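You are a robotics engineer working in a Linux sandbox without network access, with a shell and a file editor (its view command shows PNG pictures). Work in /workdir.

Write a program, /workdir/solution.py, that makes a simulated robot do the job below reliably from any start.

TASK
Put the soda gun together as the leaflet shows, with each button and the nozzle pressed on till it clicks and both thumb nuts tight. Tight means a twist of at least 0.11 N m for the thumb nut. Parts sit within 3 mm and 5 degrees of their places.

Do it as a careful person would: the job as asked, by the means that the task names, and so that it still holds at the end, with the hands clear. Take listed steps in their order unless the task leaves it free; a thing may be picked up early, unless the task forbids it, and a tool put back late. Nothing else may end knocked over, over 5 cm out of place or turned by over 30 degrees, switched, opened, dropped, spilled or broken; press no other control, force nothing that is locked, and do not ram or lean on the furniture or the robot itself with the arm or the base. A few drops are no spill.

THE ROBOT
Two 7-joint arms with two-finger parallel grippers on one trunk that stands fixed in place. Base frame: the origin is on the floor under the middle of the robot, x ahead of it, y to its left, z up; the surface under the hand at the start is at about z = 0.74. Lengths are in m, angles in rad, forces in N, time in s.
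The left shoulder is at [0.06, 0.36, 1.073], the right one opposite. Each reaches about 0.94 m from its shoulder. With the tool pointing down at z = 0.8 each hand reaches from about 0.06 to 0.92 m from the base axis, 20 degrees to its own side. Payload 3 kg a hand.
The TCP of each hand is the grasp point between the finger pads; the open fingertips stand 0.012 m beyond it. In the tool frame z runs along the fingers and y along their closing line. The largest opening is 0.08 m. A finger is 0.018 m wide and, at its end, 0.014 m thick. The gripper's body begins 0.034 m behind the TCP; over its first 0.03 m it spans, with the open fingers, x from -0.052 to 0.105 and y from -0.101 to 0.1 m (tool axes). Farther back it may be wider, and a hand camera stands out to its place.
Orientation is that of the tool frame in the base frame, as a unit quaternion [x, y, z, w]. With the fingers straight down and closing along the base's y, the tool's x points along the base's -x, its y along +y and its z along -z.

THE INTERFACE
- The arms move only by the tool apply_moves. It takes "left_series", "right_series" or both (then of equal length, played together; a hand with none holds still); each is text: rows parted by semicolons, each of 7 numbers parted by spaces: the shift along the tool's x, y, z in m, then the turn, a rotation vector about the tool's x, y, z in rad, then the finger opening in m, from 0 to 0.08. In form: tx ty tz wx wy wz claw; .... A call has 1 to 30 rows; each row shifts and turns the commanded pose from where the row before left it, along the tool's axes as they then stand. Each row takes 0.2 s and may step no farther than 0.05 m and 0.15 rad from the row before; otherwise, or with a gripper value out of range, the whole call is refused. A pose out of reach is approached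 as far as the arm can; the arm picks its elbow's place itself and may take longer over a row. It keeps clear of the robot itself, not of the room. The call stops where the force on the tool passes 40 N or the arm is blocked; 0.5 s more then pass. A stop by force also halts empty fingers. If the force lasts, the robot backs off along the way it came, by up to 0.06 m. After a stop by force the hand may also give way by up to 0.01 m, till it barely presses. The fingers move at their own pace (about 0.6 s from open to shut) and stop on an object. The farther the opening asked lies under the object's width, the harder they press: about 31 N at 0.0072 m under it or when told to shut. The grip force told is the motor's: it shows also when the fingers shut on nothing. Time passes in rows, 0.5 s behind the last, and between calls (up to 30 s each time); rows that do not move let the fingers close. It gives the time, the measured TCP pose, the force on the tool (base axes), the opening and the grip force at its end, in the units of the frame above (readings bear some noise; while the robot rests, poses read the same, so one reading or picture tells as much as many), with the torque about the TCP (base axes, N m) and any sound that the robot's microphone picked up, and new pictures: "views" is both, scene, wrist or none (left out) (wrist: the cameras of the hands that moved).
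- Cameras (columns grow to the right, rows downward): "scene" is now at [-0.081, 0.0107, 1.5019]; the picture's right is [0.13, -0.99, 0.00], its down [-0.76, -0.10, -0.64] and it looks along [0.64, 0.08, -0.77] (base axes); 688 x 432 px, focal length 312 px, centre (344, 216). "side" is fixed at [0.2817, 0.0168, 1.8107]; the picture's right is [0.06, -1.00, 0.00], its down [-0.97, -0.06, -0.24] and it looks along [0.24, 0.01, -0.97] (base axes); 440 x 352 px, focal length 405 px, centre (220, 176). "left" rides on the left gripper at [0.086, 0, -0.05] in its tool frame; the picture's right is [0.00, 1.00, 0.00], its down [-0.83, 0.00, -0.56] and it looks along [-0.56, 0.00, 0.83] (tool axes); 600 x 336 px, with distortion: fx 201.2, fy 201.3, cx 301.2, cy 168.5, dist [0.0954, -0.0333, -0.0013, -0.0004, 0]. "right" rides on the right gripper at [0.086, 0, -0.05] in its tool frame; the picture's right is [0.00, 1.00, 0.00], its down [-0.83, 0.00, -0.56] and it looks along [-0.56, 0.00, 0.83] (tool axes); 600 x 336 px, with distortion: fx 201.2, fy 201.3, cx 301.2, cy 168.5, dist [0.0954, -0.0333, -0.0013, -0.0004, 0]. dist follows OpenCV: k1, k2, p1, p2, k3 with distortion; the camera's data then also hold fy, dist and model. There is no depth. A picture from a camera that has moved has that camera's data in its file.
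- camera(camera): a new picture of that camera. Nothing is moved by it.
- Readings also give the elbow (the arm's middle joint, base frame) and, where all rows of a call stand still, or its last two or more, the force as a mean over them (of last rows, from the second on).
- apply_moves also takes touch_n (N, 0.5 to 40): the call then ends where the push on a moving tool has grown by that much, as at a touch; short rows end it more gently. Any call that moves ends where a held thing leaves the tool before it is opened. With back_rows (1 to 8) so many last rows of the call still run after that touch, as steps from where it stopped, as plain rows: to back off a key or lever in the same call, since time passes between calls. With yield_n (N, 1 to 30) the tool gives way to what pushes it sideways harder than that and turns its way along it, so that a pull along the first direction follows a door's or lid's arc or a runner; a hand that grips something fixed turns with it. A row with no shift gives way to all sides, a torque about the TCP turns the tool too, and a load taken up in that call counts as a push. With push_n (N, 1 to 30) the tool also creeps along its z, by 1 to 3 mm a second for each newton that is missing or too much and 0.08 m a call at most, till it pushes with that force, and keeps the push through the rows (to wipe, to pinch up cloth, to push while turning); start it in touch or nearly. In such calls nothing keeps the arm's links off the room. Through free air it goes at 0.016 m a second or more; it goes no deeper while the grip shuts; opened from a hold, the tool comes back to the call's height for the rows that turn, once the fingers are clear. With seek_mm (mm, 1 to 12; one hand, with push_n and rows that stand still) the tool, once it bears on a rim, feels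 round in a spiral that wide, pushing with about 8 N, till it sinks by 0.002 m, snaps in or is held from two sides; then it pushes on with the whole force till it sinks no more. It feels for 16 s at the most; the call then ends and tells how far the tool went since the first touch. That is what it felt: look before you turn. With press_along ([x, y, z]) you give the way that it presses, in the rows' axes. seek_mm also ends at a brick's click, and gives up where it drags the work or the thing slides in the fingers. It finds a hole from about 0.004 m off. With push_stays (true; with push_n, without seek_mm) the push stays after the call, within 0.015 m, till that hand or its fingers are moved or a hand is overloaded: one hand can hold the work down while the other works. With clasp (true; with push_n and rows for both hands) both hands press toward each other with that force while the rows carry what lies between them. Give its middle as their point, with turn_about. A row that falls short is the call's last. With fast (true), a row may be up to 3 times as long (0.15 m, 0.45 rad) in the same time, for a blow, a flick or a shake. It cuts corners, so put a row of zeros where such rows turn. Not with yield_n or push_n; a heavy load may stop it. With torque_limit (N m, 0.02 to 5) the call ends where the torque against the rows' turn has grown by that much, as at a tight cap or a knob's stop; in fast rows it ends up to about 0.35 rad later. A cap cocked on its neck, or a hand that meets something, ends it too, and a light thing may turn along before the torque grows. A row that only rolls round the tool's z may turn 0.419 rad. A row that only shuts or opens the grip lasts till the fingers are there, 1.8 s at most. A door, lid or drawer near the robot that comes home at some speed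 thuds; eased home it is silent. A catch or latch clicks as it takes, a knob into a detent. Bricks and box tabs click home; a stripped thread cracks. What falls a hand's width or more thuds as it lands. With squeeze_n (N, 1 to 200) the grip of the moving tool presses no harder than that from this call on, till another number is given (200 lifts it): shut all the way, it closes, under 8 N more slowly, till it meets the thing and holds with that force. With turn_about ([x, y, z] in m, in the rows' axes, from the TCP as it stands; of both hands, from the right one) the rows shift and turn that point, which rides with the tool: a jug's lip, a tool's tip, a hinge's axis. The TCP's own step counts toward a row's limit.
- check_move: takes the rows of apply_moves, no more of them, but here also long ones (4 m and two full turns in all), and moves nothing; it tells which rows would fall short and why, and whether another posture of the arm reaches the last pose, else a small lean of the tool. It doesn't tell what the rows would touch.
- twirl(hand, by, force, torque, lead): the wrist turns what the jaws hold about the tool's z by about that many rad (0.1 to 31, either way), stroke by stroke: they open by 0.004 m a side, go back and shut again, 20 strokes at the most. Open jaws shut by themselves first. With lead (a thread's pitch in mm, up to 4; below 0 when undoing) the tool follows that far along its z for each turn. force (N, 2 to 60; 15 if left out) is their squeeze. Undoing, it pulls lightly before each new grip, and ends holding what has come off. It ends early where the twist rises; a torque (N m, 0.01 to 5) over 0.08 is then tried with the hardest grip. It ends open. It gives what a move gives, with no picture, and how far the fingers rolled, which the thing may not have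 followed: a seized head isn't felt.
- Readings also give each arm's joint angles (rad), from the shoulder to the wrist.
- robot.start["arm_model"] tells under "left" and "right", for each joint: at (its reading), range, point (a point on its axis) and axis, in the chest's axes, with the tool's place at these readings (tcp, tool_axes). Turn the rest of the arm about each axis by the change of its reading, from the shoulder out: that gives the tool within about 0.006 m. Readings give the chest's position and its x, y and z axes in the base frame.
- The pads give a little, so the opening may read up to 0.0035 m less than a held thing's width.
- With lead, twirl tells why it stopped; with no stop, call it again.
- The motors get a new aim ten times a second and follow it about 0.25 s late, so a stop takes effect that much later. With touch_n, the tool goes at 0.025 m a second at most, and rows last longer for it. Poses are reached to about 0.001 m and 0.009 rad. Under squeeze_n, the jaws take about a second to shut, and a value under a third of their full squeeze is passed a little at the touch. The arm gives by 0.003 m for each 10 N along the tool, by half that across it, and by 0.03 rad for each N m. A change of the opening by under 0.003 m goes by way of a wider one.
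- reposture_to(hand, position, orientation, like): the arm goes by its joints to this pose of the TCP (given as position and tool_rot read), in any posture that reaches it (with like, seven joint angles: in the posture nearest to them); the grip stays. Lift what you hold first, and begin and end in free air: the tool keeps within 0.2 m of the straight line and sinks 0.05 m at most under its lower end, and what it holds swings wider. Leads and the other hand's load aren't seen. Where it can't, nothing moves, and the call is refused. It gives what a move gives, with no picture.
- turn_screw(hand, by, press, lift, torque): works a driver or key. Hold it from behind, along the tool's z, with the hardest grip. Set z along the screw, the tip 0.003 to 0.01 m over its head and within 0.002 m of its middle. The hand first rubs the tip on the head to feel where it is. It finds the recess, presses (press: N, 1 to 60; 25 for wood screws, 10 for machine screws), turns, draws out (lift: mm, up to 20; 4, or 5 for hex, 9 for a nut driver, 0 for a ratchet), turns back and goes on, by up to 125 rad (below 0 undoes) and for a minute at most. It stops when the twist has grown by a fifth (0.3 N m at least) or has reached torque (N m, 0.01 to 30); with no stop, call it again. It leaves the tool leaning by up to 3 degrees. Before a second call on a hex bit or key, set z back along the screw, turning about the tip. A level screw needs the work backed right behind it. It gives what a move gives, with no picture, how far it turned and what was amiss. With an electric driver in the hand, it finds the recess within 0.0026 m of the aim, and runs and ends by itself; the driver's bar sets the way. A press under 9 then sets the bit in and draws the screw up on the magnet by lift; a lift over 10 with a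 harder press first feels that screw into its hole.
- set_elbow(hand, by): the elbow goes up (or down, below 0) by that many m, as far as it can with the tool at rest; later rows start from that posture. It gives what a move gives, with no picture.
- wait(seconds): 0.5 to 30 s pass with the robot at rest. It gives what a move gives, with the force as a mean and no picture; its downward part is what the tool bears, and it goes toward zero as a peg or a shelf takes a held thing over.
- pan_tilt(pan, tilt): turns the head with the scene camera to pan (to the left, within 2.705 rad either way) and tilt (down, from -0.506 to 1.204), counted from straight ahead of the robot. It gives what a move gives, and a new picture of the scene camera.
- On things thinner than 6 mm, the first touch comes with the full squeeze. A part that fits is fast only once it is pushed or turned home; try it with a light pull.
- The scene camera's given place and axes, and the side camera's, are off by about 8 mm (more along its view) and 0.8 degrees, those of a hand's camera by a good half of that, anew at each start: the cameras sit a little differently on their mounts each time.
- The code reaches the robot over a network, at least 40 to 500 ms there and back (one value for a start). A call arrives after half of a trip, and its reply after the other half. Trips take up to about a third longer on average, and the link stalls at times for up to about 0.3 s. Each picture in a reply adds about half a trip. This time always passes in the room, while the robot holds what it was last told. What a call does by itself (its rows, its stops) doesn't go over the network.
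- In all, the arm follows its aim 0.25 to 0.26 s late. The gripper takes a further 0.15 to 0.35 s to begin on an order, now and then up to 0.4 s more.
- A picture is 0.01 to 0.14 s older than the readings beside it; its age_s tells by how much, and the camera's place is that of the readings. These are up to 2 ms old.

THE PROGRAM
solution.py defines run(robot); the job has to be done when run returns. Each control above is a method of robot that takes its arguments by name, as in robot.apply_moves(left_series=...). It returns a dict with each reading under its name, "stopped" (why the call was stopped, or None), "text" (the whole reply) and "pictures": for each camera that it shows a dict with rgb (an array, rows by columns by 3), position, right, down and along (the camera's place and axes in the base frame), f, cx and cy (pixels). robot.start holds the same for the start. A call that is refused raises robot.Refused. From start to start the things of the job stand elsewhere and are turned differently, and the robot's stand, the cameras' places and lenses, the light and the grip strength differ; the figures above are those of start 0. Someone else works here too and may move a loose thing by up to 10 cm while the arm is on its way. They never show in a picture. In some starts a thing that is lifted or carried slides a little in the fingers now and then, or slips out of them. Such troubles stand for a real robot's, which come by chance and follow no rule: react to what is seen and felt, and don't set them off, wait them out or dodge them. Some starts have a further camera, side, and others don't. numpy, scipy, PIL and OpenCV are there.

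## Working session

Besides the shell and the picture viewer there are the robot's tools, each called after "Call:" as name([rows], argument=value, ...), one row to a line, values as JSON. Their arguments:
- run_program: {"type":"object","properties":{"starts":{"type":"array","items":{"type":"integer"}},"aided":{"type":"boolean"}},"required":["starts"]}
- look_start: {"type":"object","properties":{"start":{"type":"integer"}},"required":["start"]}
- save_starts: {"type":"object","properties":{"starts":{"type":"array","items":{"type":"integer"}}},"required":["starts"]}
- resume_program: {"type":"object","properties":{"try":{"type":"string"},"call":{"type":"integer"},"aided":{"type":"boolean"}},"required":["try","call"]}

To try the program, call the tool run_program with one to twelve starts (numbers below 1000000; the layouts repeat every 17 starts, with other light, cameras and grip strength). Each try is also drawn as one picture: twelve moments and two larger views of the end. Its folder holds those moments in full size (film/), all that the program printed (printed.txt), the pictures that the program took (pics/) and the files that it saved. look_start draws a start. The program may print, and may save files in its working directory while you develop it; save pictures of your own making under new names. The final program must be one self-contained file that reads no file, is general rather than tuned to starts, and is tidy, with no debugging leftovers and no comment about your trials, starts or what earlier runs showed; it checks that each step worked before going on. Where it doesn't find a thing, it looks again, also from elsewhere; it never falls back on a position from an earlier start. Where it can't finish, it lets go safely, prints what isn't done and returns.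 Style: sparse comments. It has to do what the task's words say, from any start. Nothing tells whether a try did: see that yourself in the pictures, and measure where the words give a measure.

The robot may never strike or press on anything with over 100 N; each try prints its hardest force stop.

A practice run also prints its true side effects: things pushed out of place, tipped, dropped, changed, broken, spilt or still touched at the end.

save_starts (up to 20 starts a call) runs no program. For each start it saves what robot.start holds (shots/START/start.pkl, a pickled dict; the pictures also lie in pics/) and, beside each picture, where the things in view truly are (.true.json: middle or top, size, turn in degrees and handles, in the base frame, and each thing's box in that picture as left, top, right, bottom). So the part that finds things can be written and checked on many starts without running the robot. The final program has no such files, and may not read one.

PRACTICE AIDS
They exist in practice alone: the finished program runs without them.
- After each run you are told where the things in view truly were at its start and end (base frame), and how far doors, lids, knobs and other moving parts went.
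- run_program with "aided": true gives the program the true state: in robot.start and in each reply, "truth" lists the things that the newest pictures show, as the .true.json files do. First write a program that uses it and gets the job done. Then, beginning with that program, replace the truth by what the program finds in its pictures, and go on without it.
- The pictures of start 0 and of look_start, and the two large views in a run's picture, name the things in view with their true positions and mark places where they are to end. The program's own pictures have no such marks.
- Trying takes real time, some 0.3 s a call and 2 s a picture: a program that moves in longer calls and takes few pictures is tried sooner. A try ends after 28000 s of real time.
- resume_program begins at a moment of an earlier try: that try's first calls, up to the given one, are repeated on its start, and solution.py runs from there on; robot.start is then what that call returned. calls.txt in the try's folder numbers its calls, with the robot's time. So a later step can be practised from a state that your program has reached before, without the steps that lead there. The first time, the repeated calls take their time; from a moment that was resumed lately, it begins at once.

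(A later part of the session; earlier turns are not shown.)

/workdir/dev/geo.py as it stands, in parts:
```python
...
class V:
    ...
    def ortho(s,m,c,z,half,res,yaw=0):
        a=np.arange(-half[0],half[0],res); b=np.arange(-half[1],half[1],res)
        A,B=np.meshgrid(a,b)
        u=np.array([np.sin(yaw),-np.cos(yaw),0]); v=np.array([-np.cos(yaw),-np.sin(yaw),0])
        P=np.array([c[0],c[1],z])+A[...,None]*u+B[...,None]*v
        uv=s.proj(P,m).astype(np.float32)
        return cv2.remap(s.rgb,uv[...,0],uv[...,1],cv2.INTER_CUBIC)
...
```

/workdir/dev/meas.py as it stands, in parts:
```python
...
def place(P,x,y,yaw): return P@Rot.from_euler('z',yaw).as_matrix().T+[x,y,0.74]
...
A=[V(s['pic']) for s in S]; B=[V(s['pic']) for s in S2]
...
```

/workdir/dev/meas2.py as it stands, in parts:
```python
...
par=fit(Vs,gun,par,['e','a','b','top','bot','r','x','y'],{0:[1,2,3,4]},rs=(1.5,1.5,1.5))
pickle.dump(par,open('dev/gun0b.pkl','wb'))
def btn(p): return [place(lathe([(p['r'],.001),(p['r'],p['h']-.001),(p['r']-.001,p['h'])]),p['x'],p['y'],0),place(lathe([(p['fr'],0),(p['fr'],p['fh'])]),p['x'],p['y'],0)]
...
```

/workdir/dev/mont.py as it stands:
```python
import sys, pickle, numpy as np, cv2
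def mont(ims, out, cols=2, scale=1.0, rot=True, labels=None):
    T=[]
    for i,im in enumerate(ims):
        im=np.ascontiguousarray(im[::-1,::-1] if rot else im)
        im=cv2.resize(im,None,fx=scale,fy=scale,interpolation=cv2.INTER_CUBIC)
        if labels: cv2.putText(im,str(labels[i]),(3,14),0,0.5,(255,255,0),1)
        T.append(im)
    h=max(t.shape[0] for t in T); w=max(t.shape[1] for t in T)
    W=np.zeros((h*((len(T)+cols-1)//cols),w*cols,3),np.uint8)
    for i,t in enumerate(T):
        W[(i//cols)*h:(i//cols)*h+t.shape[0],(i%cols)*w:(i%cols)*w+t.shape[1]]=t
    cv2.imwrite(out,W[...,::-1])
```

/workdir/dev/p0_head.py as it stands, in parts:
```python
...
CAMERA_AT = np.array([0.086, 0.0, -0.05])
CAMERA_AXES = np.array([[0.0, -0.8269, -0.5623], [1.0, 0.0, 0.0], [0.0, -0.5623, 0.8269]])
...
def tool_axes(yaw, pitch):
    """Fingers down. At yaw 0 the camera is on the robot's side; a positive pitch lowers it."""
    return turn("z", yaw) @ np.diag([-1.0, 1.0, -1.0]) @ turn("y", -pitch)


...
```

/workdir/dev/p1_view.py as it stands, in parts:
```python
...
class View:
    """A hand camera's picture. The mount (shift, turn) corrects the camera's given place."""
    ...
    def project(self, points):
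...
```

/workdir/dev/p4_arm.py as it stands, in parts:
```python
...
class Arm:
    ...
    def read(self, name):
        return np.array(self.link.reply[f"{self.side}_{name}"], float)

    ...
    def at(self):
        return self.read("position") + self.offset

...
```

Call:
run_program(starts=[26,27,28,29,30,31,32,33], aided=true)

```text
start 26: the program ran to its end; ended at 36 s after 20 calls; force stops 0; side effects: none; picture: runs/009_start26/film.png
truly, at the start (base frame, m): button plate middle [0.439, -0.29, 0.744], turned -123.0 degrees; red button middle [0.596, -0.006, 0.748], turned 113.0 degrees; green button middle [0.588, -0.091, 0.748], turned -98.0 degrees; blue button middle [0.785, -0.042, 0.748], turned 135.0 degrees; yellow button middle [0.616, 0.041, 0.748], turned 130.0 degrees; white button middle [0.663, -0.18, 0.748], turned -124.0 degrees; orange button middle [0.445, -0.049, 0.748], turned -73.0 degrees; thumb nut middle [0.707, -0.376, 0.75], turned -97.0 degrees; thumb nut middle [0.626, -0.136, 0.75], turned -159.0 degrees; nozzle middle [0.683, 0.111, 0.765], turned 177.0 degrees; nozzle rest middle [0.684, 0.102, 0.747], turned -85.0 degrees; yellow dasher middle [0.623, 0.343, 0.776], turned 90.0 degrees; dust cap middle [0.708, 0.355, 0.75], turned 90.0 degrees; leaflet middle [0.966, -0.045, 0.873], turned -91.0 degrees; dust cap middle [0.768, 0.355, 0.75], turned 90.0 degrees; red dasher middle [0.623, 0.401, 0.776], turned 90.0 degrees
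truly, at the end (base frame, m): button plate middle [0.439, -0.29, 0.744], turned -123.0 degrees; red button middle [0.596, -0.006, 0.748], turned 113.0 degrees; green button middle [0.588, -0.091, 0.748], turned -98.0 degrees; blue button middle [0.785, -0.042, 0.748], turned 135.0 degrees; yellow button middle [0.616, 0.041, 0.748], turned 130.0 degrees; white button middle [0.663, -0.18, 0.748], turned -124.0 degrees; orange button middle [0.445, -0.049, 0.748], turned -73.0 degrees; thumb nut middle [0.707, -0.376, 0.75], turned -97.0 degrees; thumb nut middle [0.626, -0.136, 0.75], turned -159.0 degrees; nozzle middle [0.683, 0.111, 0.765], turned 177.0 degrees; red dasher middle [0.623, 0.401, 0.776], turned 90.0 degrees; yellow dasher middle [0.623, 0.343, 0.776], turned 90.0 degrees; purple dasher middle [0.623, 0.459, 0.776], turned 90.0 degrees; drying block middle [0.623, 0.43, 0.75], turned -90.0 degrees; green dasher middle [0.623, 0.517, 0.776], turned 90.0 degrees

start 27: the program ran to its end; ended at 37 s after 20 calls; force stops 0; side effects: none; picture: runs/009_start27/film.png
truly, at the start (base frame, m): button plate middle [0.398, -0.276, 0.744], turned 138.0 degrees; red button middle [0.549, 0.039, 0.748], turned 34.0 degrees; green button middle [0.457, 0.008, 0.748], turned -59.0 degrees; blue button middle [0.454, 0.1, 0.748], turned 81.0 degrees; yellow button middle [0.762, 0.125, 0.748], turned 130.0 degrees; white button middle [0.352, 0.209, 0.748], turned -21.0 degrees; orange button middle [0.592, 0.371, 0.748], turned 100.0 degrees; thumb nut middle [0.537, -0.151, 0.75], turned -38.0 degrees; thumb nut middle [0.563, 0.125, 0.75], turned 54.0 degrees; nozzle middle [0.667, 0.228, 0.765], turned 147.0 degrees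; yellow dasher middle [0.523, 0.443, 0.776], turned 90.0 degrees; dust cap middle [0.608, 0.455, 0.75], turned 90.0 degrees; nozzle rest middle [0.663, 0.22, 0.747], turned -115.0 degrees; leaflet middle [0.811, -0.148, 0.873], turned -91.0 degrees; red dasher middle [0.523, 0.501, 0.776], turned 90.0 degrees; dust cap middle [0.668, 0.455, 0.75], turned 90.0 degrees
truly, at the end (base frame, m): button plate middle [0.398, -0.276, 0.744], turned 138.0 degrees; red button middle [0.549, 0.039, 0.748], turned 34.0 degrees; green button middle [0.457, 0.008, 0.748], turned -59.0 degrees; blue button middle [0.454, 0.1, 0.748], turned 81.0 degrees; yellow button middle [0.762, 0.125, 0.748], turned 130.0 degrees; white button middle [0.352, 0.209, 0.748], turned -21.0 degrees; orange button middle [0.592, 0.371, 0.748], turned 100.0 degrees; thumb nut middle [0.537, -0.151, 0.75], turned -38.0 degrees; thumb nut middle [0.563, 0.125, 0.75], turned 54.0 degrees; nozzle middle [0.667, 0.228, 0.765], turned 147.0 degrees; yellow dasher middle [0.523, 0.443, 0.776], turned 90.0 degrees; red dasher middle [0.523, 0.501, 0.776], turned 90.0 degrees; purple dasher middle [0.523, 0.559, 0.776], turned 90.0 degrees; drying block middle [0.523, 0.53, 0.75], turned -90.0 degrees; dust cap middle [0.608, 0.455, 0.75], turned 90.0 degrees; green dasher middle [0.523, 0.617, 0.776], turned 90.0 degrees

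start 28: the program ran to its end; ended at 37 s after 20 calls; force stops 0; side effects: none; picture: runs/009_start28/film.png
truly, at the start (base frame, m): button plate middle [0.57, -0.109, 0.744], turned -73.0 degrees; red button middle [0.676, 0.319, 0.748], turned -38.0 degrees; green button middle [0.756, 0.203, 0.748], turned 144.0 degrees; blue button middle [0.738, 0.26, 0.748], turned 78.0 degrees; yellow button middle [0.804, 0.298, 0.748], turned -141.0 degrees; white button middle [0.518, 0.223, 0.748], turned 136.0 degrees; orange button middle [0.498, 0.387, 0.748], turned 121.0 degrees; thumb nut middle [0.802, 0.102, 0.75], turned 130.0 degrees; thumb nut middle [0.67, -0.1, 0.75], turned 150.0 degrees; nozzle middle [0.738, 0.142, 0.765], turned 135.0 degrees; yellow dasher middle [0.623, 0.493, 0.776], turned 90.0 degrees; red dasher middle [0.623, 0.551, 0.776], turned 90.0 degrees; dust cap middle [0.708, 0.505, 0.75], turned 90.0 degrees; nozzle rest middle [0.732, 0.135, 0.747], turned -127.0 degrees; drying block middle [0.623, 0.58, 0.75], turned -90.0 degrees; purple dasher middle [0.623, 0.609, 0.776], turned 90.0 degrees
truly, at the end (base frame, m): button plate middle [0.57, -0.109, 0.744], turned -73.0 degrees; red button middle [0.676, 0.319, 0.748], turned -38.0 degrees; green button middle [0.756, 0.203, 0.748], turned 144.0 degrees; blue button middle [0.738, 0.26, 0.748], turned 78.0 degrees; yellow button middle [0.804, 0.298, 0.748], turned -141.0 degrees; white button middle [0.518, 0.223, 0.748], turned 136.0 degrees; orange button middle [0.498, 0.387, 0.748], turned 121.0 degrees; thumb nut middle [0.802, 0.102, 0.75], turned 130.0 degrees; thumb nut middle [0.67, -0.1, 0.75], turned 150.0 degrees; nozzle middle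 [0.738, 0.142, 0.765], turned 135.0 degrees; yellow dasher middle [0.623, 0.493, 0.776], turned 90.0 degrees; red dasher middle [0.623, 0.551, 0.776], turned 90.0 degrees

start 29: the program ran to its end; ended at 40 s after 20 calls; force stops 0; side effects: none; picture: runs/009_start29/film.png
truly, at the start (base frame, m): button plate middle [0.475, -0.258, 0.744], turned 167.0 degrees; red button middle [0.586, -0.115, 0.748], turned -85.0 degrees; green button middle [0.585, -0.268, 0.748], turned 24.0 degrees; blue button middle [0.597, -0.157, 0.748], turned -100.0 degrees; yellow button middle [0.526, 0.135, 0.748], turned 134.0 degrees; white button middle [0.79, 0.063, 0.748], turned -151.0 degrees; orange button middle [0.582, 0.145, 0.748], turned -137.0 degrees; thumb nut middle [0.801, -0.108, 0.75], turned -53.0 degrees; thumb nut middle [0.671, -0.365, 0.75], turned 173.0 degrees; nozzle middle [0.583, 0.034, 0.765], turned -162.0 degrees; nozzle rest middle [0.587, 0.026, 0.747], turned -64.0 degrees
truly, at the end (base frame, m): button plate middle [0.475, -0.258, 0.744], turned 167.0 degrees; red button middle [0.586, -0.115, 0.748], turned -85.0 degrees; green button middle [0.585, -0.268, 0.748], turned 24.0 degrees; blue button middle [0.597, -0.157, 0.748], turned -100.0 degrees; yellow button middle [0.526, 0.135, 0.748], turned 134.0 degrees; white button middle [0.79, 0.063, 0.748], turned -151.0 degrees; orange button middle [0.582, 0.145, 0.748], turned -137.0 degrees; thumb nut middle [0.801, -0.108, 0.75], turned -53.0 degrees; thumb nut middle [0.671, -0.365, 0.75], turned 173.0 degrees; nozzle middle [0.583, 0.034, 0.765], turned -162.0 degrees; yellow dasher middle [0.573, 0.393, 0.776], turned 90.0 degrees; red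 dasher middle [0.573, 0.451, 0.776], turned 90.0 degrees; purple dasher middle [0.573, 0.509, 0.776], turned 90.0 degrees; drying block middle [0.573, 0.48, 0.75], turned -90.0 degrees; green dasher middle [0.573, 0.567, 0.776], turned 90.0 degrees; dust cap middle [0.658, 0.405, 0.75], turned 90.0 degrees

start 30: the program ran to its end; ended at 35 s after 20 calls; force stops 0; side effects: none; picture: runs/009_start30/film.png
truly, at the start (base frame, m): button plate middle [0.515, -0.248, 0.744], turned -59.0 degrees; red button middle [0.41, 0.044, 0.748], turned -38.0 degrees; green button middle [0.506, 0.045, 0.748], turned 91.0 degrees; blue button middle [0.484, -0.068, 0.748], turned 30.0 degrees; yellow button middle [0.807, -0.035, 0.748], turned -18.0 degrees; white button middle [0.745, 0.052, 0.748], turned 123.0 degrees; thumb nut middle [0.689, -0.078, 0.75], turned 139.0 degrees; thumb nut middle [0.658, 0.033, 0.75], turned 40.0 degrees; nozzle middle [0.765, 0.124, 0.765], turned -167.0 degrees; nozzle rest middle [0.768, 0.115, 0.747], turned -69.0 degrees; yellow dasher middle [0.623, 0.343, 0.776], turned 90.0 degrees; dust cap middle [0.708, 0.355, 0.75], turned 90.0 degrees; red dasher middle [0.623, 0.401, 0.776], turned 90.0 degrees; dust cap middle [0.768, 0.355, 0.75], turned 90.0 degrees; dust cap middle [0.708, 0.415, 0.75], turned 90.0 degrees; drying block middle [0.623, 0.43, 0.75], turned -90.0 degrees
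truly, at the end (base frame, m): button plate middle [0.515, -0.248, 0.744], turned -59.0 degrees; red button middle [0.41, 0.044, 0.748], turned -38.0 degrees; green button middle [0.506, 0.045, 0.748], turned 91.0 degrees; blue button middle [0.484, -0.068, 0.748], turned 30.0 degrees; yellow button middle [0.807, -0.035, 0.748], turned -18.0 degrees; white button middle [0.745, 0.052, 0.748], turned 123.0 degrees; orange button middle [0.799, -0.174, 0.748], turned 100.0 degrees; thumb nut middle [0.689, -0.078, 0.75], turned 139.0 degrees; thumb nut middle [0.658, 0.033, 0.75], turned 40.0 degrees; nozzle middle [0.765, 0.124, 0.765], turned -167.0 degrees; red dasher middle [0.623, 0.401, 0.776], turned 90.0 degrees; yellow dasher middle [0.623, 0.343, 0.776], turned 90.0 degrees; purple dasher middle [0.623, 0.459, 0.776], turned 90.0 degrees; drying block middle [0.623, 0.43, 0.75], turned -90.0 degrees; green dasher middle [0.623, 0.517, 0.776], turned 90.0 degrees

start 31: the program ran to its end; ended at 34 s after 20 calls; force stops 0; side effects: none; picture: runs/009_start31/film.png
truly, at the start (base frame, m): button plate middle [0.606, -0.288, 0.744], turned -63.0 degrees; red button middle [0.515, 0.113, 0.748], turned 118.0 degrees; green button middle [0.427, 0.372, 0.748], turned -78.0 degrees; blue button middle [0.545, -0.069, 0.748], turned 140.0 degrees; yellow button middle [0.598, 0.082, 0.748], turned -116.0 degrees; white button middle [0.581, -0.015, 0.748], turned -92.0 degrees; orange button middle [0.635, 0.187, 0.748], turned 169.0 degrees; thumb nut middle [0.464, 0.068, 0.75], turned -47.0 degrees; thumb nut middle [0.607, -0.071, 0.75], turned -123.0 degrees; nozzle middle [0.692, 0.289, 0.765], turned -161.0 degrees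; nozzle rest middle [0.696, 0.281, 0.747], turned -63.0 degrees; yellow dasher middle [0.573, 0.493, 0.776], turned 90.0 degrees; dust cap middle [0.658, 0.505, 0.75], turned 90.0 degrees; red dasher middle [0.573, 0.551, 0.776], turned 90.0 degrees; dust cap middle [0.718, 0.505, 0.75], turned 90.0 degrees; leaflet middle [0.883, -0.007, 0.873], turned -96.0 degrees
truly, at the end (base frame, m): button plate middle [0.606, -0.288, 0.744], turned -63.0 degrees; red button middle [0.515, 0.113, 0.748], turned 118.0 degrees; green button middle [0.427, 0.372, 0.748], turned -78.0 degrees; blue button middle [0.545, -0.069, 0.748], turned 140.0 degrees; yellow button middle [0.598, 0.082, 0.748], turned -116.0 degrees; white button middle [0.581, -0.015, 0.748], turned -92.0 degrees; orange button middle [0.635, 0.187, 0.748], turned 169.0 degrees; thumb nut middle [0.464, 0.068, 0.75], turned -47.0 degrees; thumb nut middle [0.607, -0.071, 0.75], turned -123.0 degrees; nozzle middle [0.692, 0.289, 0.765], turned -161.0 degrees; yellow dasher middle [0.573, 0.493, 0.776], turned 90.0 degrees; red dasher middle [0.573, 0.551, 0.776], turned 90.0 degrees; drying block middle [0.573, 0.58, 0.75], turned -90.0 degrees; purple dasher middle [0.573, 0.609, 0.776], turned 90.0 degrees; dust cap middle [0.658, 0.505, 0.75], turned 90.0 degrees

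start 32: the program ran to its end; ended at 34 s after 20 calls; force stops 0; side effects: none; picture: runs/009_start32/film.png
truly, at the start (base frame, m): button plate middle [0.511, -0.339, 0.744], turned -77.0 degrees; red button middle [0.497, 0.05, 0.748], turned 83.0 degrees; green button middle [0.572, -0.099, 0.748], turned 62.0 degrees; blue button middle [0.723, 0.092, 0.748], turned -64.0 degrees; yellow button middle [0.604, -0.195, 0.748], turned -115.0 degrees; white button middle [0.527, 0.201, 0.748], turned -90.0 degrees; orange button middle [0.757, 0.248, 0.748], turned -2.0 degrees; thumb nut middle [0.659, -0.311, 0.75], turned 165.0 degrees; thumb nut middle [0.513, -0.191, 0.75], turned -162.0 degrees; nozzle middle [0.584, 0.187, 0.765], turned -173.0 degrees; nozzle rest middle [0.586, 0.178, 0.747], turned -75.0 degrees; yellow dasher middle [0.573, 0.393, 0.776], turned 90.0 degrees
truly, at the end (base frame, m): button plate middle [0.511, -0.339, 0.744], turned -77.0 degrees; red button middle [0.497, 0.05, 0.748], turned 83.0 degrees; green button middle [0.572, -0.099, 0.748], turned 62.0 degrees; blue button middle [0.723, 0.092, 0.748], turned -64.0 degrees; yellow button middle [0.604, -0.195, 0.748], turned -115.0 degrees; white button middle [0.527, 0.201, 0.748], turned -90.0 degrees; orange button middle [0.757, 0.248, 0.748], turned -2.0 degrees; thumb nut middle [0.659, -0.311, 0.75], turned 165.0 degrees; thumb nut middle [0.513, -0.191, 0.75], turned -162.0 degrees; nozzle middle [0.584, 0.187, 0.765], turned -173.0 degrees; yellow dasher middle [0.573, 0.393, 0.776], turned 90.0 degrees; red dasher middle [0.573, 0.451, 0.776], turned 90.0 degrees; purple dasher middle [0.573, 0.509, 0.776], turned 90.0 degrees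; drying block middle [0.573, 0.48, 0.75], turned -90.0 degrees; green dasher middle [0.573, 0.567, 0.776], turned 90.0 degrees; dust cap middle [0.658, 0.405, 0.75], turned 90.0 degrees

start 33: the program ran to its end; ended at 45 s after 20 calls; force stops 0; side effects: none; picture: runs/009_start33/film.png
truly, at the start (base frame, m): button plate middle [0.486, -0.066, 0.744], turned 14.0 degrees; red button middle [0.787, 0.247, 0.748], turned -57.0 degrees; green button middle [0.62, -0.17, 0.748], turned -179.0 degrees; blue button middle [0.751, 0.053, 0.748], turned 62.0 degrees; yellow button middle [0.475, 0.048, 0.748], turned -96.0 degrees; white button middle [0.7, 0.275, 0.748], turned 102.0 degrees; orange button middle [0.77, -0.007, 0.748], turned -177.0 degrees; thumb nut middle [0.574, -0.166, 0.75], turned -44.0 degrees; thumb nut middle [0.614, 0.011, 0.75], turned 36.0 degrees; nozzle middle [0.657, 0.15, 0.765], turned -177.0 degrees; nozzle rest middle [0.658, 0.141, 0.747], turned -80.0 degrees; yellow dasher middle [0.573, 0.393, 0.776], turned 90.0 degrees; dust cap middle [0.658, 0.405, 0.75], turned 90.0 degrees; red dasher middle [0.573, 0.451, 0.776], turned 90.0 degrees; dust cap middle [0.718, 0.405, 0.75], turned 90.0 degrees; dust cap middle [0.658, 0.465, 0.75], turned 90.0 degrees
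truly, at the end (base frame, m): button plate middle [0.486, -0.066, 0.744], turned 14.0 degrees; red button middle [0.787, 0.247, 0.748], turned -57.0 degrees; green button middle [0.62, -0.17, 0.748], turned -179.0 degrees; blue button middle [0.751, 0.053, 0.748], turned 62.0 degrees; yellow button middle [0.475, 0.048, 0.748], turned -96.0 degrees; white button middle [0.7, 0.275, 0.748], turned 102.0 degrees; orange button middle [0.77, -0.007, 0.748], turned -177.0 degrees; thumb nut middle [0.574, -0.166, 0.75], turned -44.0 degrees; thumb nut middle [0.614, 0.011, 0.75], turned 36.0 degrees; nozzle middle [0.657, 0.15, 0.765], turned -177.0 degrees; yellow dasher middle [0.573, 0.393, 0.776], turned 90.0 degrees; red dasher middle [0.573, 0.451, 0.776], turned 90.0 degrees; purple dasher middle [0.573, 0.509, 0.776], turned 90.0 degrees; drying block middle [0.573, 0.48, 0.75], turned -90.0 degrees; green dasher middle [0.573, 0.567, 0.776], turned 90.0 degrees; dust cap middle [0.658, 0.405, 0.75], turned 90.0 degrees
```

```bash
cd /workdir && cat > dev/data.py <<'E'
import sys, glob, pickle, json, numpy as np, cv2
sys.path.insert(0,'/workdir/dev')
from mont import mont
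np.set_printoptions(suppress=True,linewidth=200,precision=4)
def survey(s):
    return pickle.load(open(glob.glob(f'/workdir/runs/00[789]_start{s}/shots.pkl')[0],'rb'))
def truth(s):
    T={}
    for sh in survey(s):
        for t in sh['truth']:
            T[(t['name'],round(t['centre'][0],2),round(t['centre'][1],2))]=t
    return list(T.values())
def load(*parts):
    ns={}
    exec(compile(''.join(open(f).read() for f in sorted(glob.glob('/workdir/dev/p[0-9]_*.py'))),'sol','exec'),ns)
    return ns
E
python3 -c "
import sys; sys.path.insert(0,'dev')
from data import *
mont([survey(s)[2]['pic']['rgb'] for s in range(18,34)],'v/a.png',3,0.8,labels=list(range(18,34)))
names={}
for s in range(17,34):
    for t in truth(s): names.setdefault(t['name'],[]).append((s,t))
for n,l in names.items():
    c=np.array([t['centre'] for s,t in l]); print(n,len(l),c.min(0),c.max(0),l[0][1]['size'],l[0][1].get('foot_top_z'))
"
```

```text
button plate 17 [ 0.398 -0.397  0.744] [ 0.696 -0.021  0.744] [0.132, 0.058, 0.009] [0.74, 0.749]
red button 17 [ 0.357 -0.233  0.748] [0.848 0.319 0.748] [0.019, 0.019, 0.017] [0.74, 0.757]
green button 17 [ 0.427 -0.268  0.748] [0.773 0.372 0.748] [0.019, 0.019, 0.017] [0.74, 0.757]
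blue button 17 [ 0.399 -0.157  0.748] [0.785 0.26  0.748] [0.019, 0.019, 0.017] [0.74, 0.757]
yellow button 17 [ 0.411 -0.214  0.748] [0.807 0.298 0.748] [0.019, 0.019, 0.017] [0.74, 0.757]
white button 17 [ 0.352 -0.18   0.748] [0.853 0.363 0.748] [0.019, 0.019, 0.017] [0.74, 0.757]
orange button 17 [ 0.445 -0.174  0.748] [0.834 0.387 0.748] [0.019, 0.019, 0.017] [0.74, 0.757]
thumb nut 34 [ 0.349 -0.376  0.75 ] [0.815 0.185 0.75 ] [0.022, 0.022, 0.02] [0.74, 0.76]
nozzle 17 [0.583 0.034 0.765] [0.776 0.3   0.765] [0.031, 0.031, 0.054] [0.75, 0.781]
yellow dasher 17 [0.523 0.343 0.776] [0.673 0.493 0.776] [0.027, 0.027, 0.059] [0.746, 0.805]
red dasher 17 [0.523 0.401 0.776] [0.673 0.551 0.776] [0.027, 0.027, 0.059] [0.746, 0.805]
drying block 16 [0.523 0.43  0.75 ] [0.623 0.58  0.75 ] [0.218, 0.048, 0.02] [0.74, 0.76]
purple dasher 14 [0.523 0.459 0.776] [0.623 0.609 0.776] [0.027, 0.027, 0.059] [0.746, 0.805]
dust cap 51 [0.608 0.355 0.75 ] [0.818 0.565 0.75 ] [0.013, 0.013, 0.021] [0.74, 0.761]
nozzle rest 17 [0.586 0.026 0.747] [0.776 0.291 0.747] [0.05, 0.05, 0.014] [0.74, 0.754]
leaflet 17 [ 0.811 -0.186  0.873] [0.999 0.117 0.873] [0.42, 0.193, 0.265] [0.74, 1.005]
green dasher 10 [0.523 0.517 0.776] [0.623 0.617 0.776] [0.027, 0.027, 0.059] [0.746, 0.805]
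```

View /workdir/v/a.png

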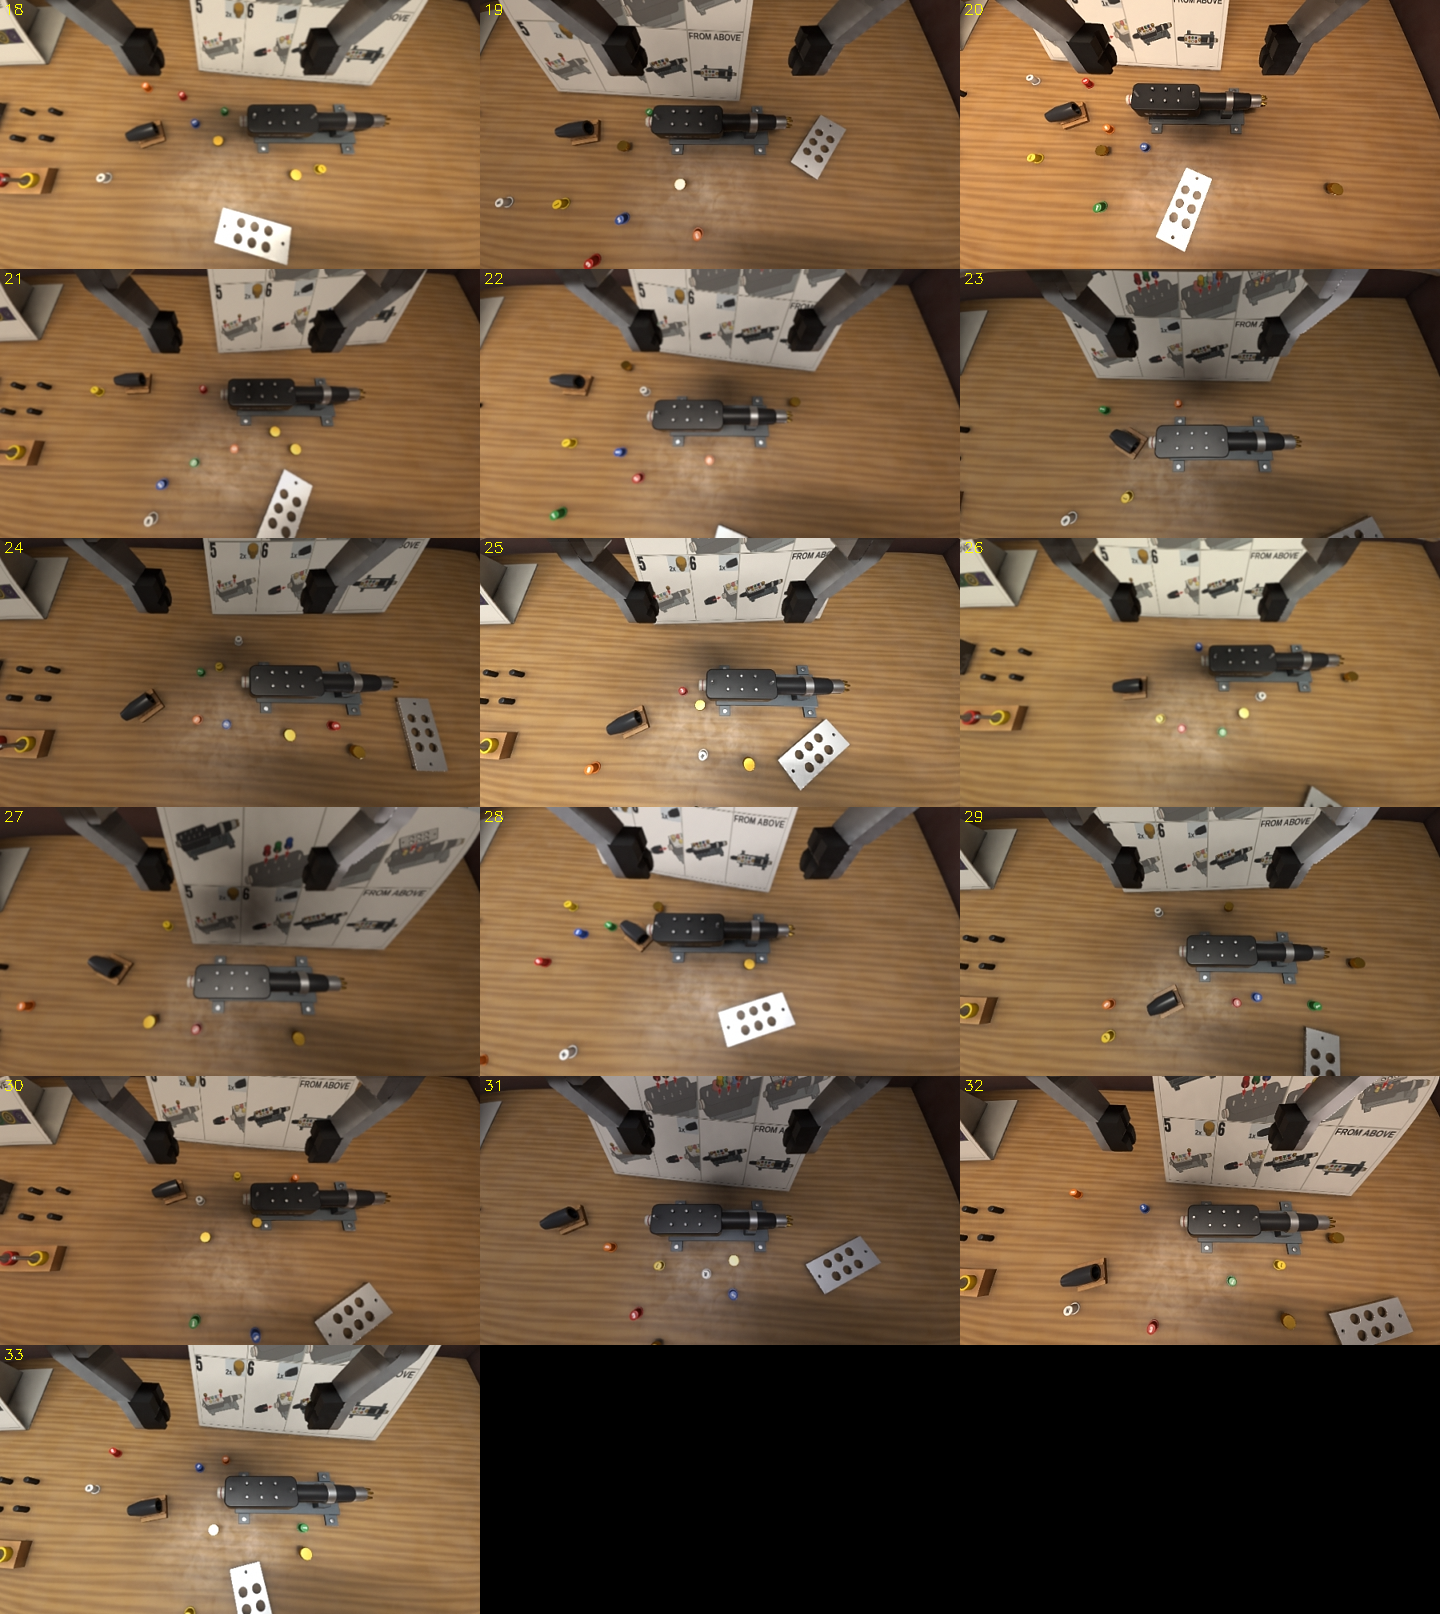

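```bash
cd /workdir && cat > dev/t1.py <<'E'
from data import *
S=load(); View=S['View']; z6=np.zeros(6)
sh=pickle.load(open('runs/003_start0/shots.pkl','rb'))
print(sh[0].keys(), len(sh))
def fingers(v,w):
    out=[]
    for s in (1,-1):
        def quad(x,y0,y1,z): return [(a*x,s*(w/2+y),z) for a in (1,-1) for y in (y0,y1)]
        out.append(np.array(quad(.013,-.004,.018,.015)+quad(.013,-.004,.02,-.012)))
        out.append(np.array(quad(.013,-.002,.02,-.008)+quad(.022,.012,.052,-.05)))
    return [p@v.tool_axes.T+v.tool_at for p in out]
ims=[]
for pic,w in [(survey(20)[1]['pic'],.08),(survey(27)[5]['pic'],.08),(survey(31)[0]['pic'],.08),(survey(24)[4]['pic'],.08),(sh[-2]['pic'],0),(sh[-1]['pic'],.02)]:
    v=View(pic,w,z6); im=pic['rgb'].copy()
    for P in fingers(v,w):
        cv2.polylines(im,[cv2.convexHull(v.project(P).astype(np.int32))],True,(0,255,0))
    ims.append(im[168:])
mont(ims,'v/a.png',2,1.15)
E
python3 dev/t1.py
```

```text
dict_keys(['tag', 'hand', 'pic', 'pose', 'truth', 'text']) 31
```

View /workdir/v/a.png

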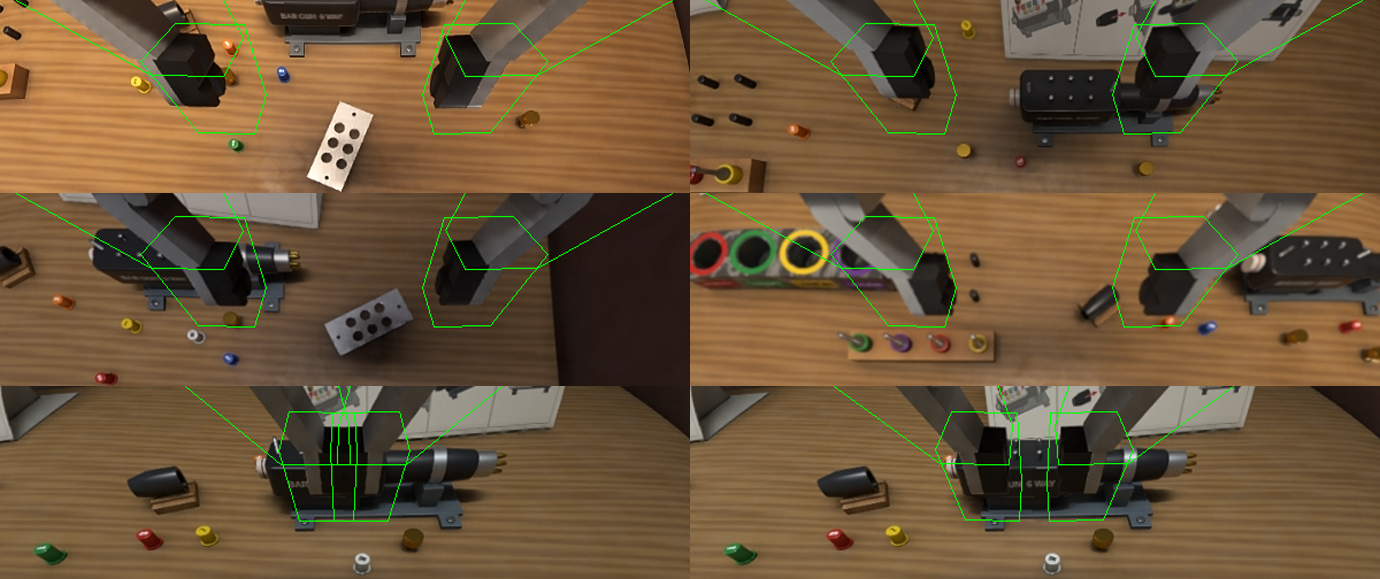

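```bash
cd /workdir && cat > dev/p1_view.py <<'E'


# ---------------------------------------------------------------- pictures

class View:
    """A hand camera's picture. The mount (shift, turn) corrects the camera's given place."""

    def __init__(self, picture, opening, mount):
        self.rgb = np.asarray(picture["rgb"], np.float32)
        self.given_at = np.array(picture["position"], float)
        axes = np.array([picture["right"], picture["down"], picture["along"]], float).T
        self.given_axes = Rotation.from_matrix(axes).as_matrix()
        self.focal = np.array([picture["f"], picture.get("fy", picture["f"])], float)
        self.centre = np.array([picture["cx"], picture["cy"]], float) - 0.5
        self.dist = np.array(picture.get("dist", np.zeros(5)), float)
        self.tool_axes = Rotation.from_matrix(self.given_axes @ CAMERA_AXES.T).as_matrix()
        self.tool_at = self.given_at - self.tool_axes @ CAMERA_AT
        self.set_mount(mount)

        self.clear = np.ones(self.rgb.shape[:2], np.float32)
        for solid in finger_solids(opening):
            corners = self.project(solid @ self.tool_axes.T + self.tool_at)
            cv2.fillConvexPoly(self.clear, cv2.convexHull(corners.astype(np.int32)), 0)

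        # Colours are measured against the table's wood, which takes out the light and the camera's cast.
        logs = np.log(cv2.GaussianBlur(self.rgb, (0, 0), 0.7) + 5)
        colour = np.dstack([-np.diff(logs), logs.mean(2)])
        warm = (colour[..., 0] > 0.12) & (colour[..., 1] > 0.3)
        wood = np.median(colour[warm], 0) if warm.any() else np.array([0.4, 0.6, 4.5])
        self.colour = (colour - wood).astype(np.float32)
        self.grey = np.clip(-self.colour[..., :2].sum(2) / np.float32(wood[:2].sum()), 0, 1)

    def set_mount(self, mount):
        self.at = self.given_at + self.given_axes @ mount[:3]
        self.axes = self.given_axes @ Rotation.from_rotvec(mount[3:]).as_matrix()

    def flat(self, points):
        local = (points - self.at) @ self.axes
        return local[..., :2] / np.maximum(local[..., 2:], 1e-3)

    def project(self, points):
        flat = self.flat(points)
        x, y = flat[..., 0], flat[..., 1]
        k1, k2, p1, p2, k3 = self.dist
        r2 = np.minimum(x * x + y * y, 3.0)
        gain = 1 + r2 * (k1 + r2 * (k2 + r2 * k3))
        bent = np.stack([x * gain + 2 * p1 * x * y + p2 * (r2 + 2 * x * x),
                         y * gain + 2 * p2 * x * y + p1 * (r2 + 2 * y * y)], -1)
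        return bent * self.focal + self.centre

    def on_plane(self, pixel, z):
        lens = np.array([[self.focal[0], 0, self.centre[0]], [0, self.focal[1], self.centre[1]], [0, 0, 1]])
        flat = cv2.undistortPoints(np.array(pixel, float).reshape(1, 1, 2), lens, self.dist)[0, 0]
        ray = self.axes @ np.append(flat, 1.0)
        return self.at + ray * (z - self.at[2]) / min(ray[2], -1e-3)


def sample(image, pixels, method=cv2.INTER_LINEAR):
    """The image at a two-dimensional array of pixels; zero outside."""
    return cv2.remap(image, pixels.astype(np.float32), None, method)


def finger_solids(opening):
    def section(depth, inner, outer, z, side):
        return [(x, side * (opening / 2 + y), z) for x in (depth, -depth) for y in (inner, outer)]

    for side in (1, -1):
        yield np.array(section(0.012, -0.004, 0.016, 0.014, side) + section(0.012, -0.004, 0.018, -0.012, side))
        yield np.array(section(0.012, -0.002, 0.018, -0.008, side) + section(0.02, 0.012, 0.05, -0.05, side))
E
cat > dev/t2.py <<'E'
from data import *
S=load(); View=S['View']; z6=np.zeros(6); sample=S['sample']
X,Y=np.meshgrid(np.arange(1.1,.25,-.003),np.arange(.7,-.6,-.003),indexing='ij')
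ims=[]
for s in (19,23,27,28,31,20):
    Vs=[View(sh['pic'],.08,z6) for sh in survey(s)]
    for z in (.05,):
        P=np.dstack([X,Y,X*0+.74+z]); a=0;b=0
        for v in Vs:
            uv=v.project(P); w=sample(v.clear,uv); a=a+w*sample(v.grey,uv); b=b+w
        ims.append(cv2.cvtColor((a/(b+1e-3)*255).astype(np.uint8),cv2.COLOR_GRAY2RGB))
for s in (23,27,31):
    v=View(survey(s)[2]['pic'],.08,z6); ims.append(cv2.cvtColor((v.grey*255).astype(np.uint8)[::-1,::-1][:284,80:514],cv2.COLOR_GRAY2RGB))
mont(ims,'v/a.png',3,1,rot=False)
E
python3 dev/t2.py
```

```text
(no output)
```

View /workdir/v/a.png

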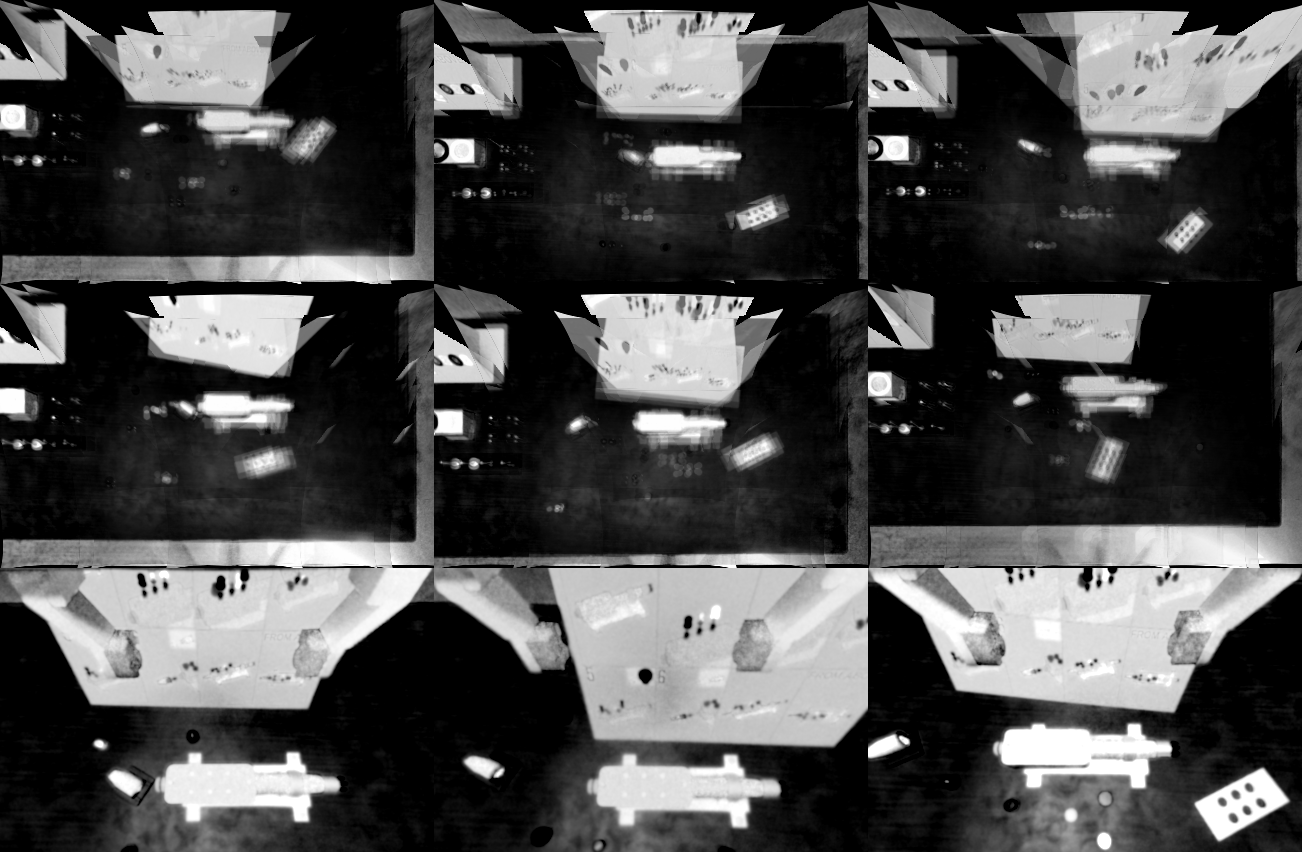

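```bash
cd /workdir && cat > dev/t3.py <<'E'
import sys; sys.path.insert(0,'dev')
from meas import *
g=pickle.load(open('dev/gun0b.pkl','rb')); print({k:round(v*1e3,2) for k,v in g.items()})
ims=[]
for v,z in [(A[15],.047),(A[2],.003),(A[2],.012),(A[9],.012)]:
    im=v.ortho(m,(g['x'],g['y']-.07),.7407+z,(.17,.065),.00025)
    im=((im/255)**.6*255).astype(np.uint8)
    for u in range(-240,101,20):
        c=int((100-u)*4); cv2.line(im,(c,0),(c,12),(0,255,0)); cv2.putText(im,str(u),(c-12,24),0,.35,(0,255,0)); cv2.line(im,(c,508),(c,520),(0,255,0))
    for w in range(-60,61,10):
        r=int((65-w)*4); cv2.line(im,(0,r),(10,r),(0,255,0)); cv2.putText(im,str(w),(12,r+4),0,.35,(0,255,0))
    ims.append(im)
mont(ims[:3],'v/a.png',1,1,rot=False)
E
python3 dev/t3.py
```

```text
{'x': np.float64(683.03), 'y': np.float64(19.86), 'yaw': np.float64(1571.01), 'a': np.float64(67.87), 'b': np.float64(29.84), 'r': np.float64(12.08), 'e': np.float64(3.1), 'top': np.float64(66.51), 'bot': np.float64(28.32), 'sr': np.float64(10.89), 'su': np.float64(81.95), 'sz': np.float64(47.64), 'hr': np.float64(20.53), 'tr': np.float64(2.44), 'tz': np.float64(82.01), 'tu': np.float64(54.97), 'tc': np.float64(0.01), 'mr': np.float64(1.6), 'mz': np.float64(75.88), 'mu': np.float64(26.02), 'mv': np.float64(12.83), 'mc': np.float64(-0.01), 'ou': 73.0}
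```

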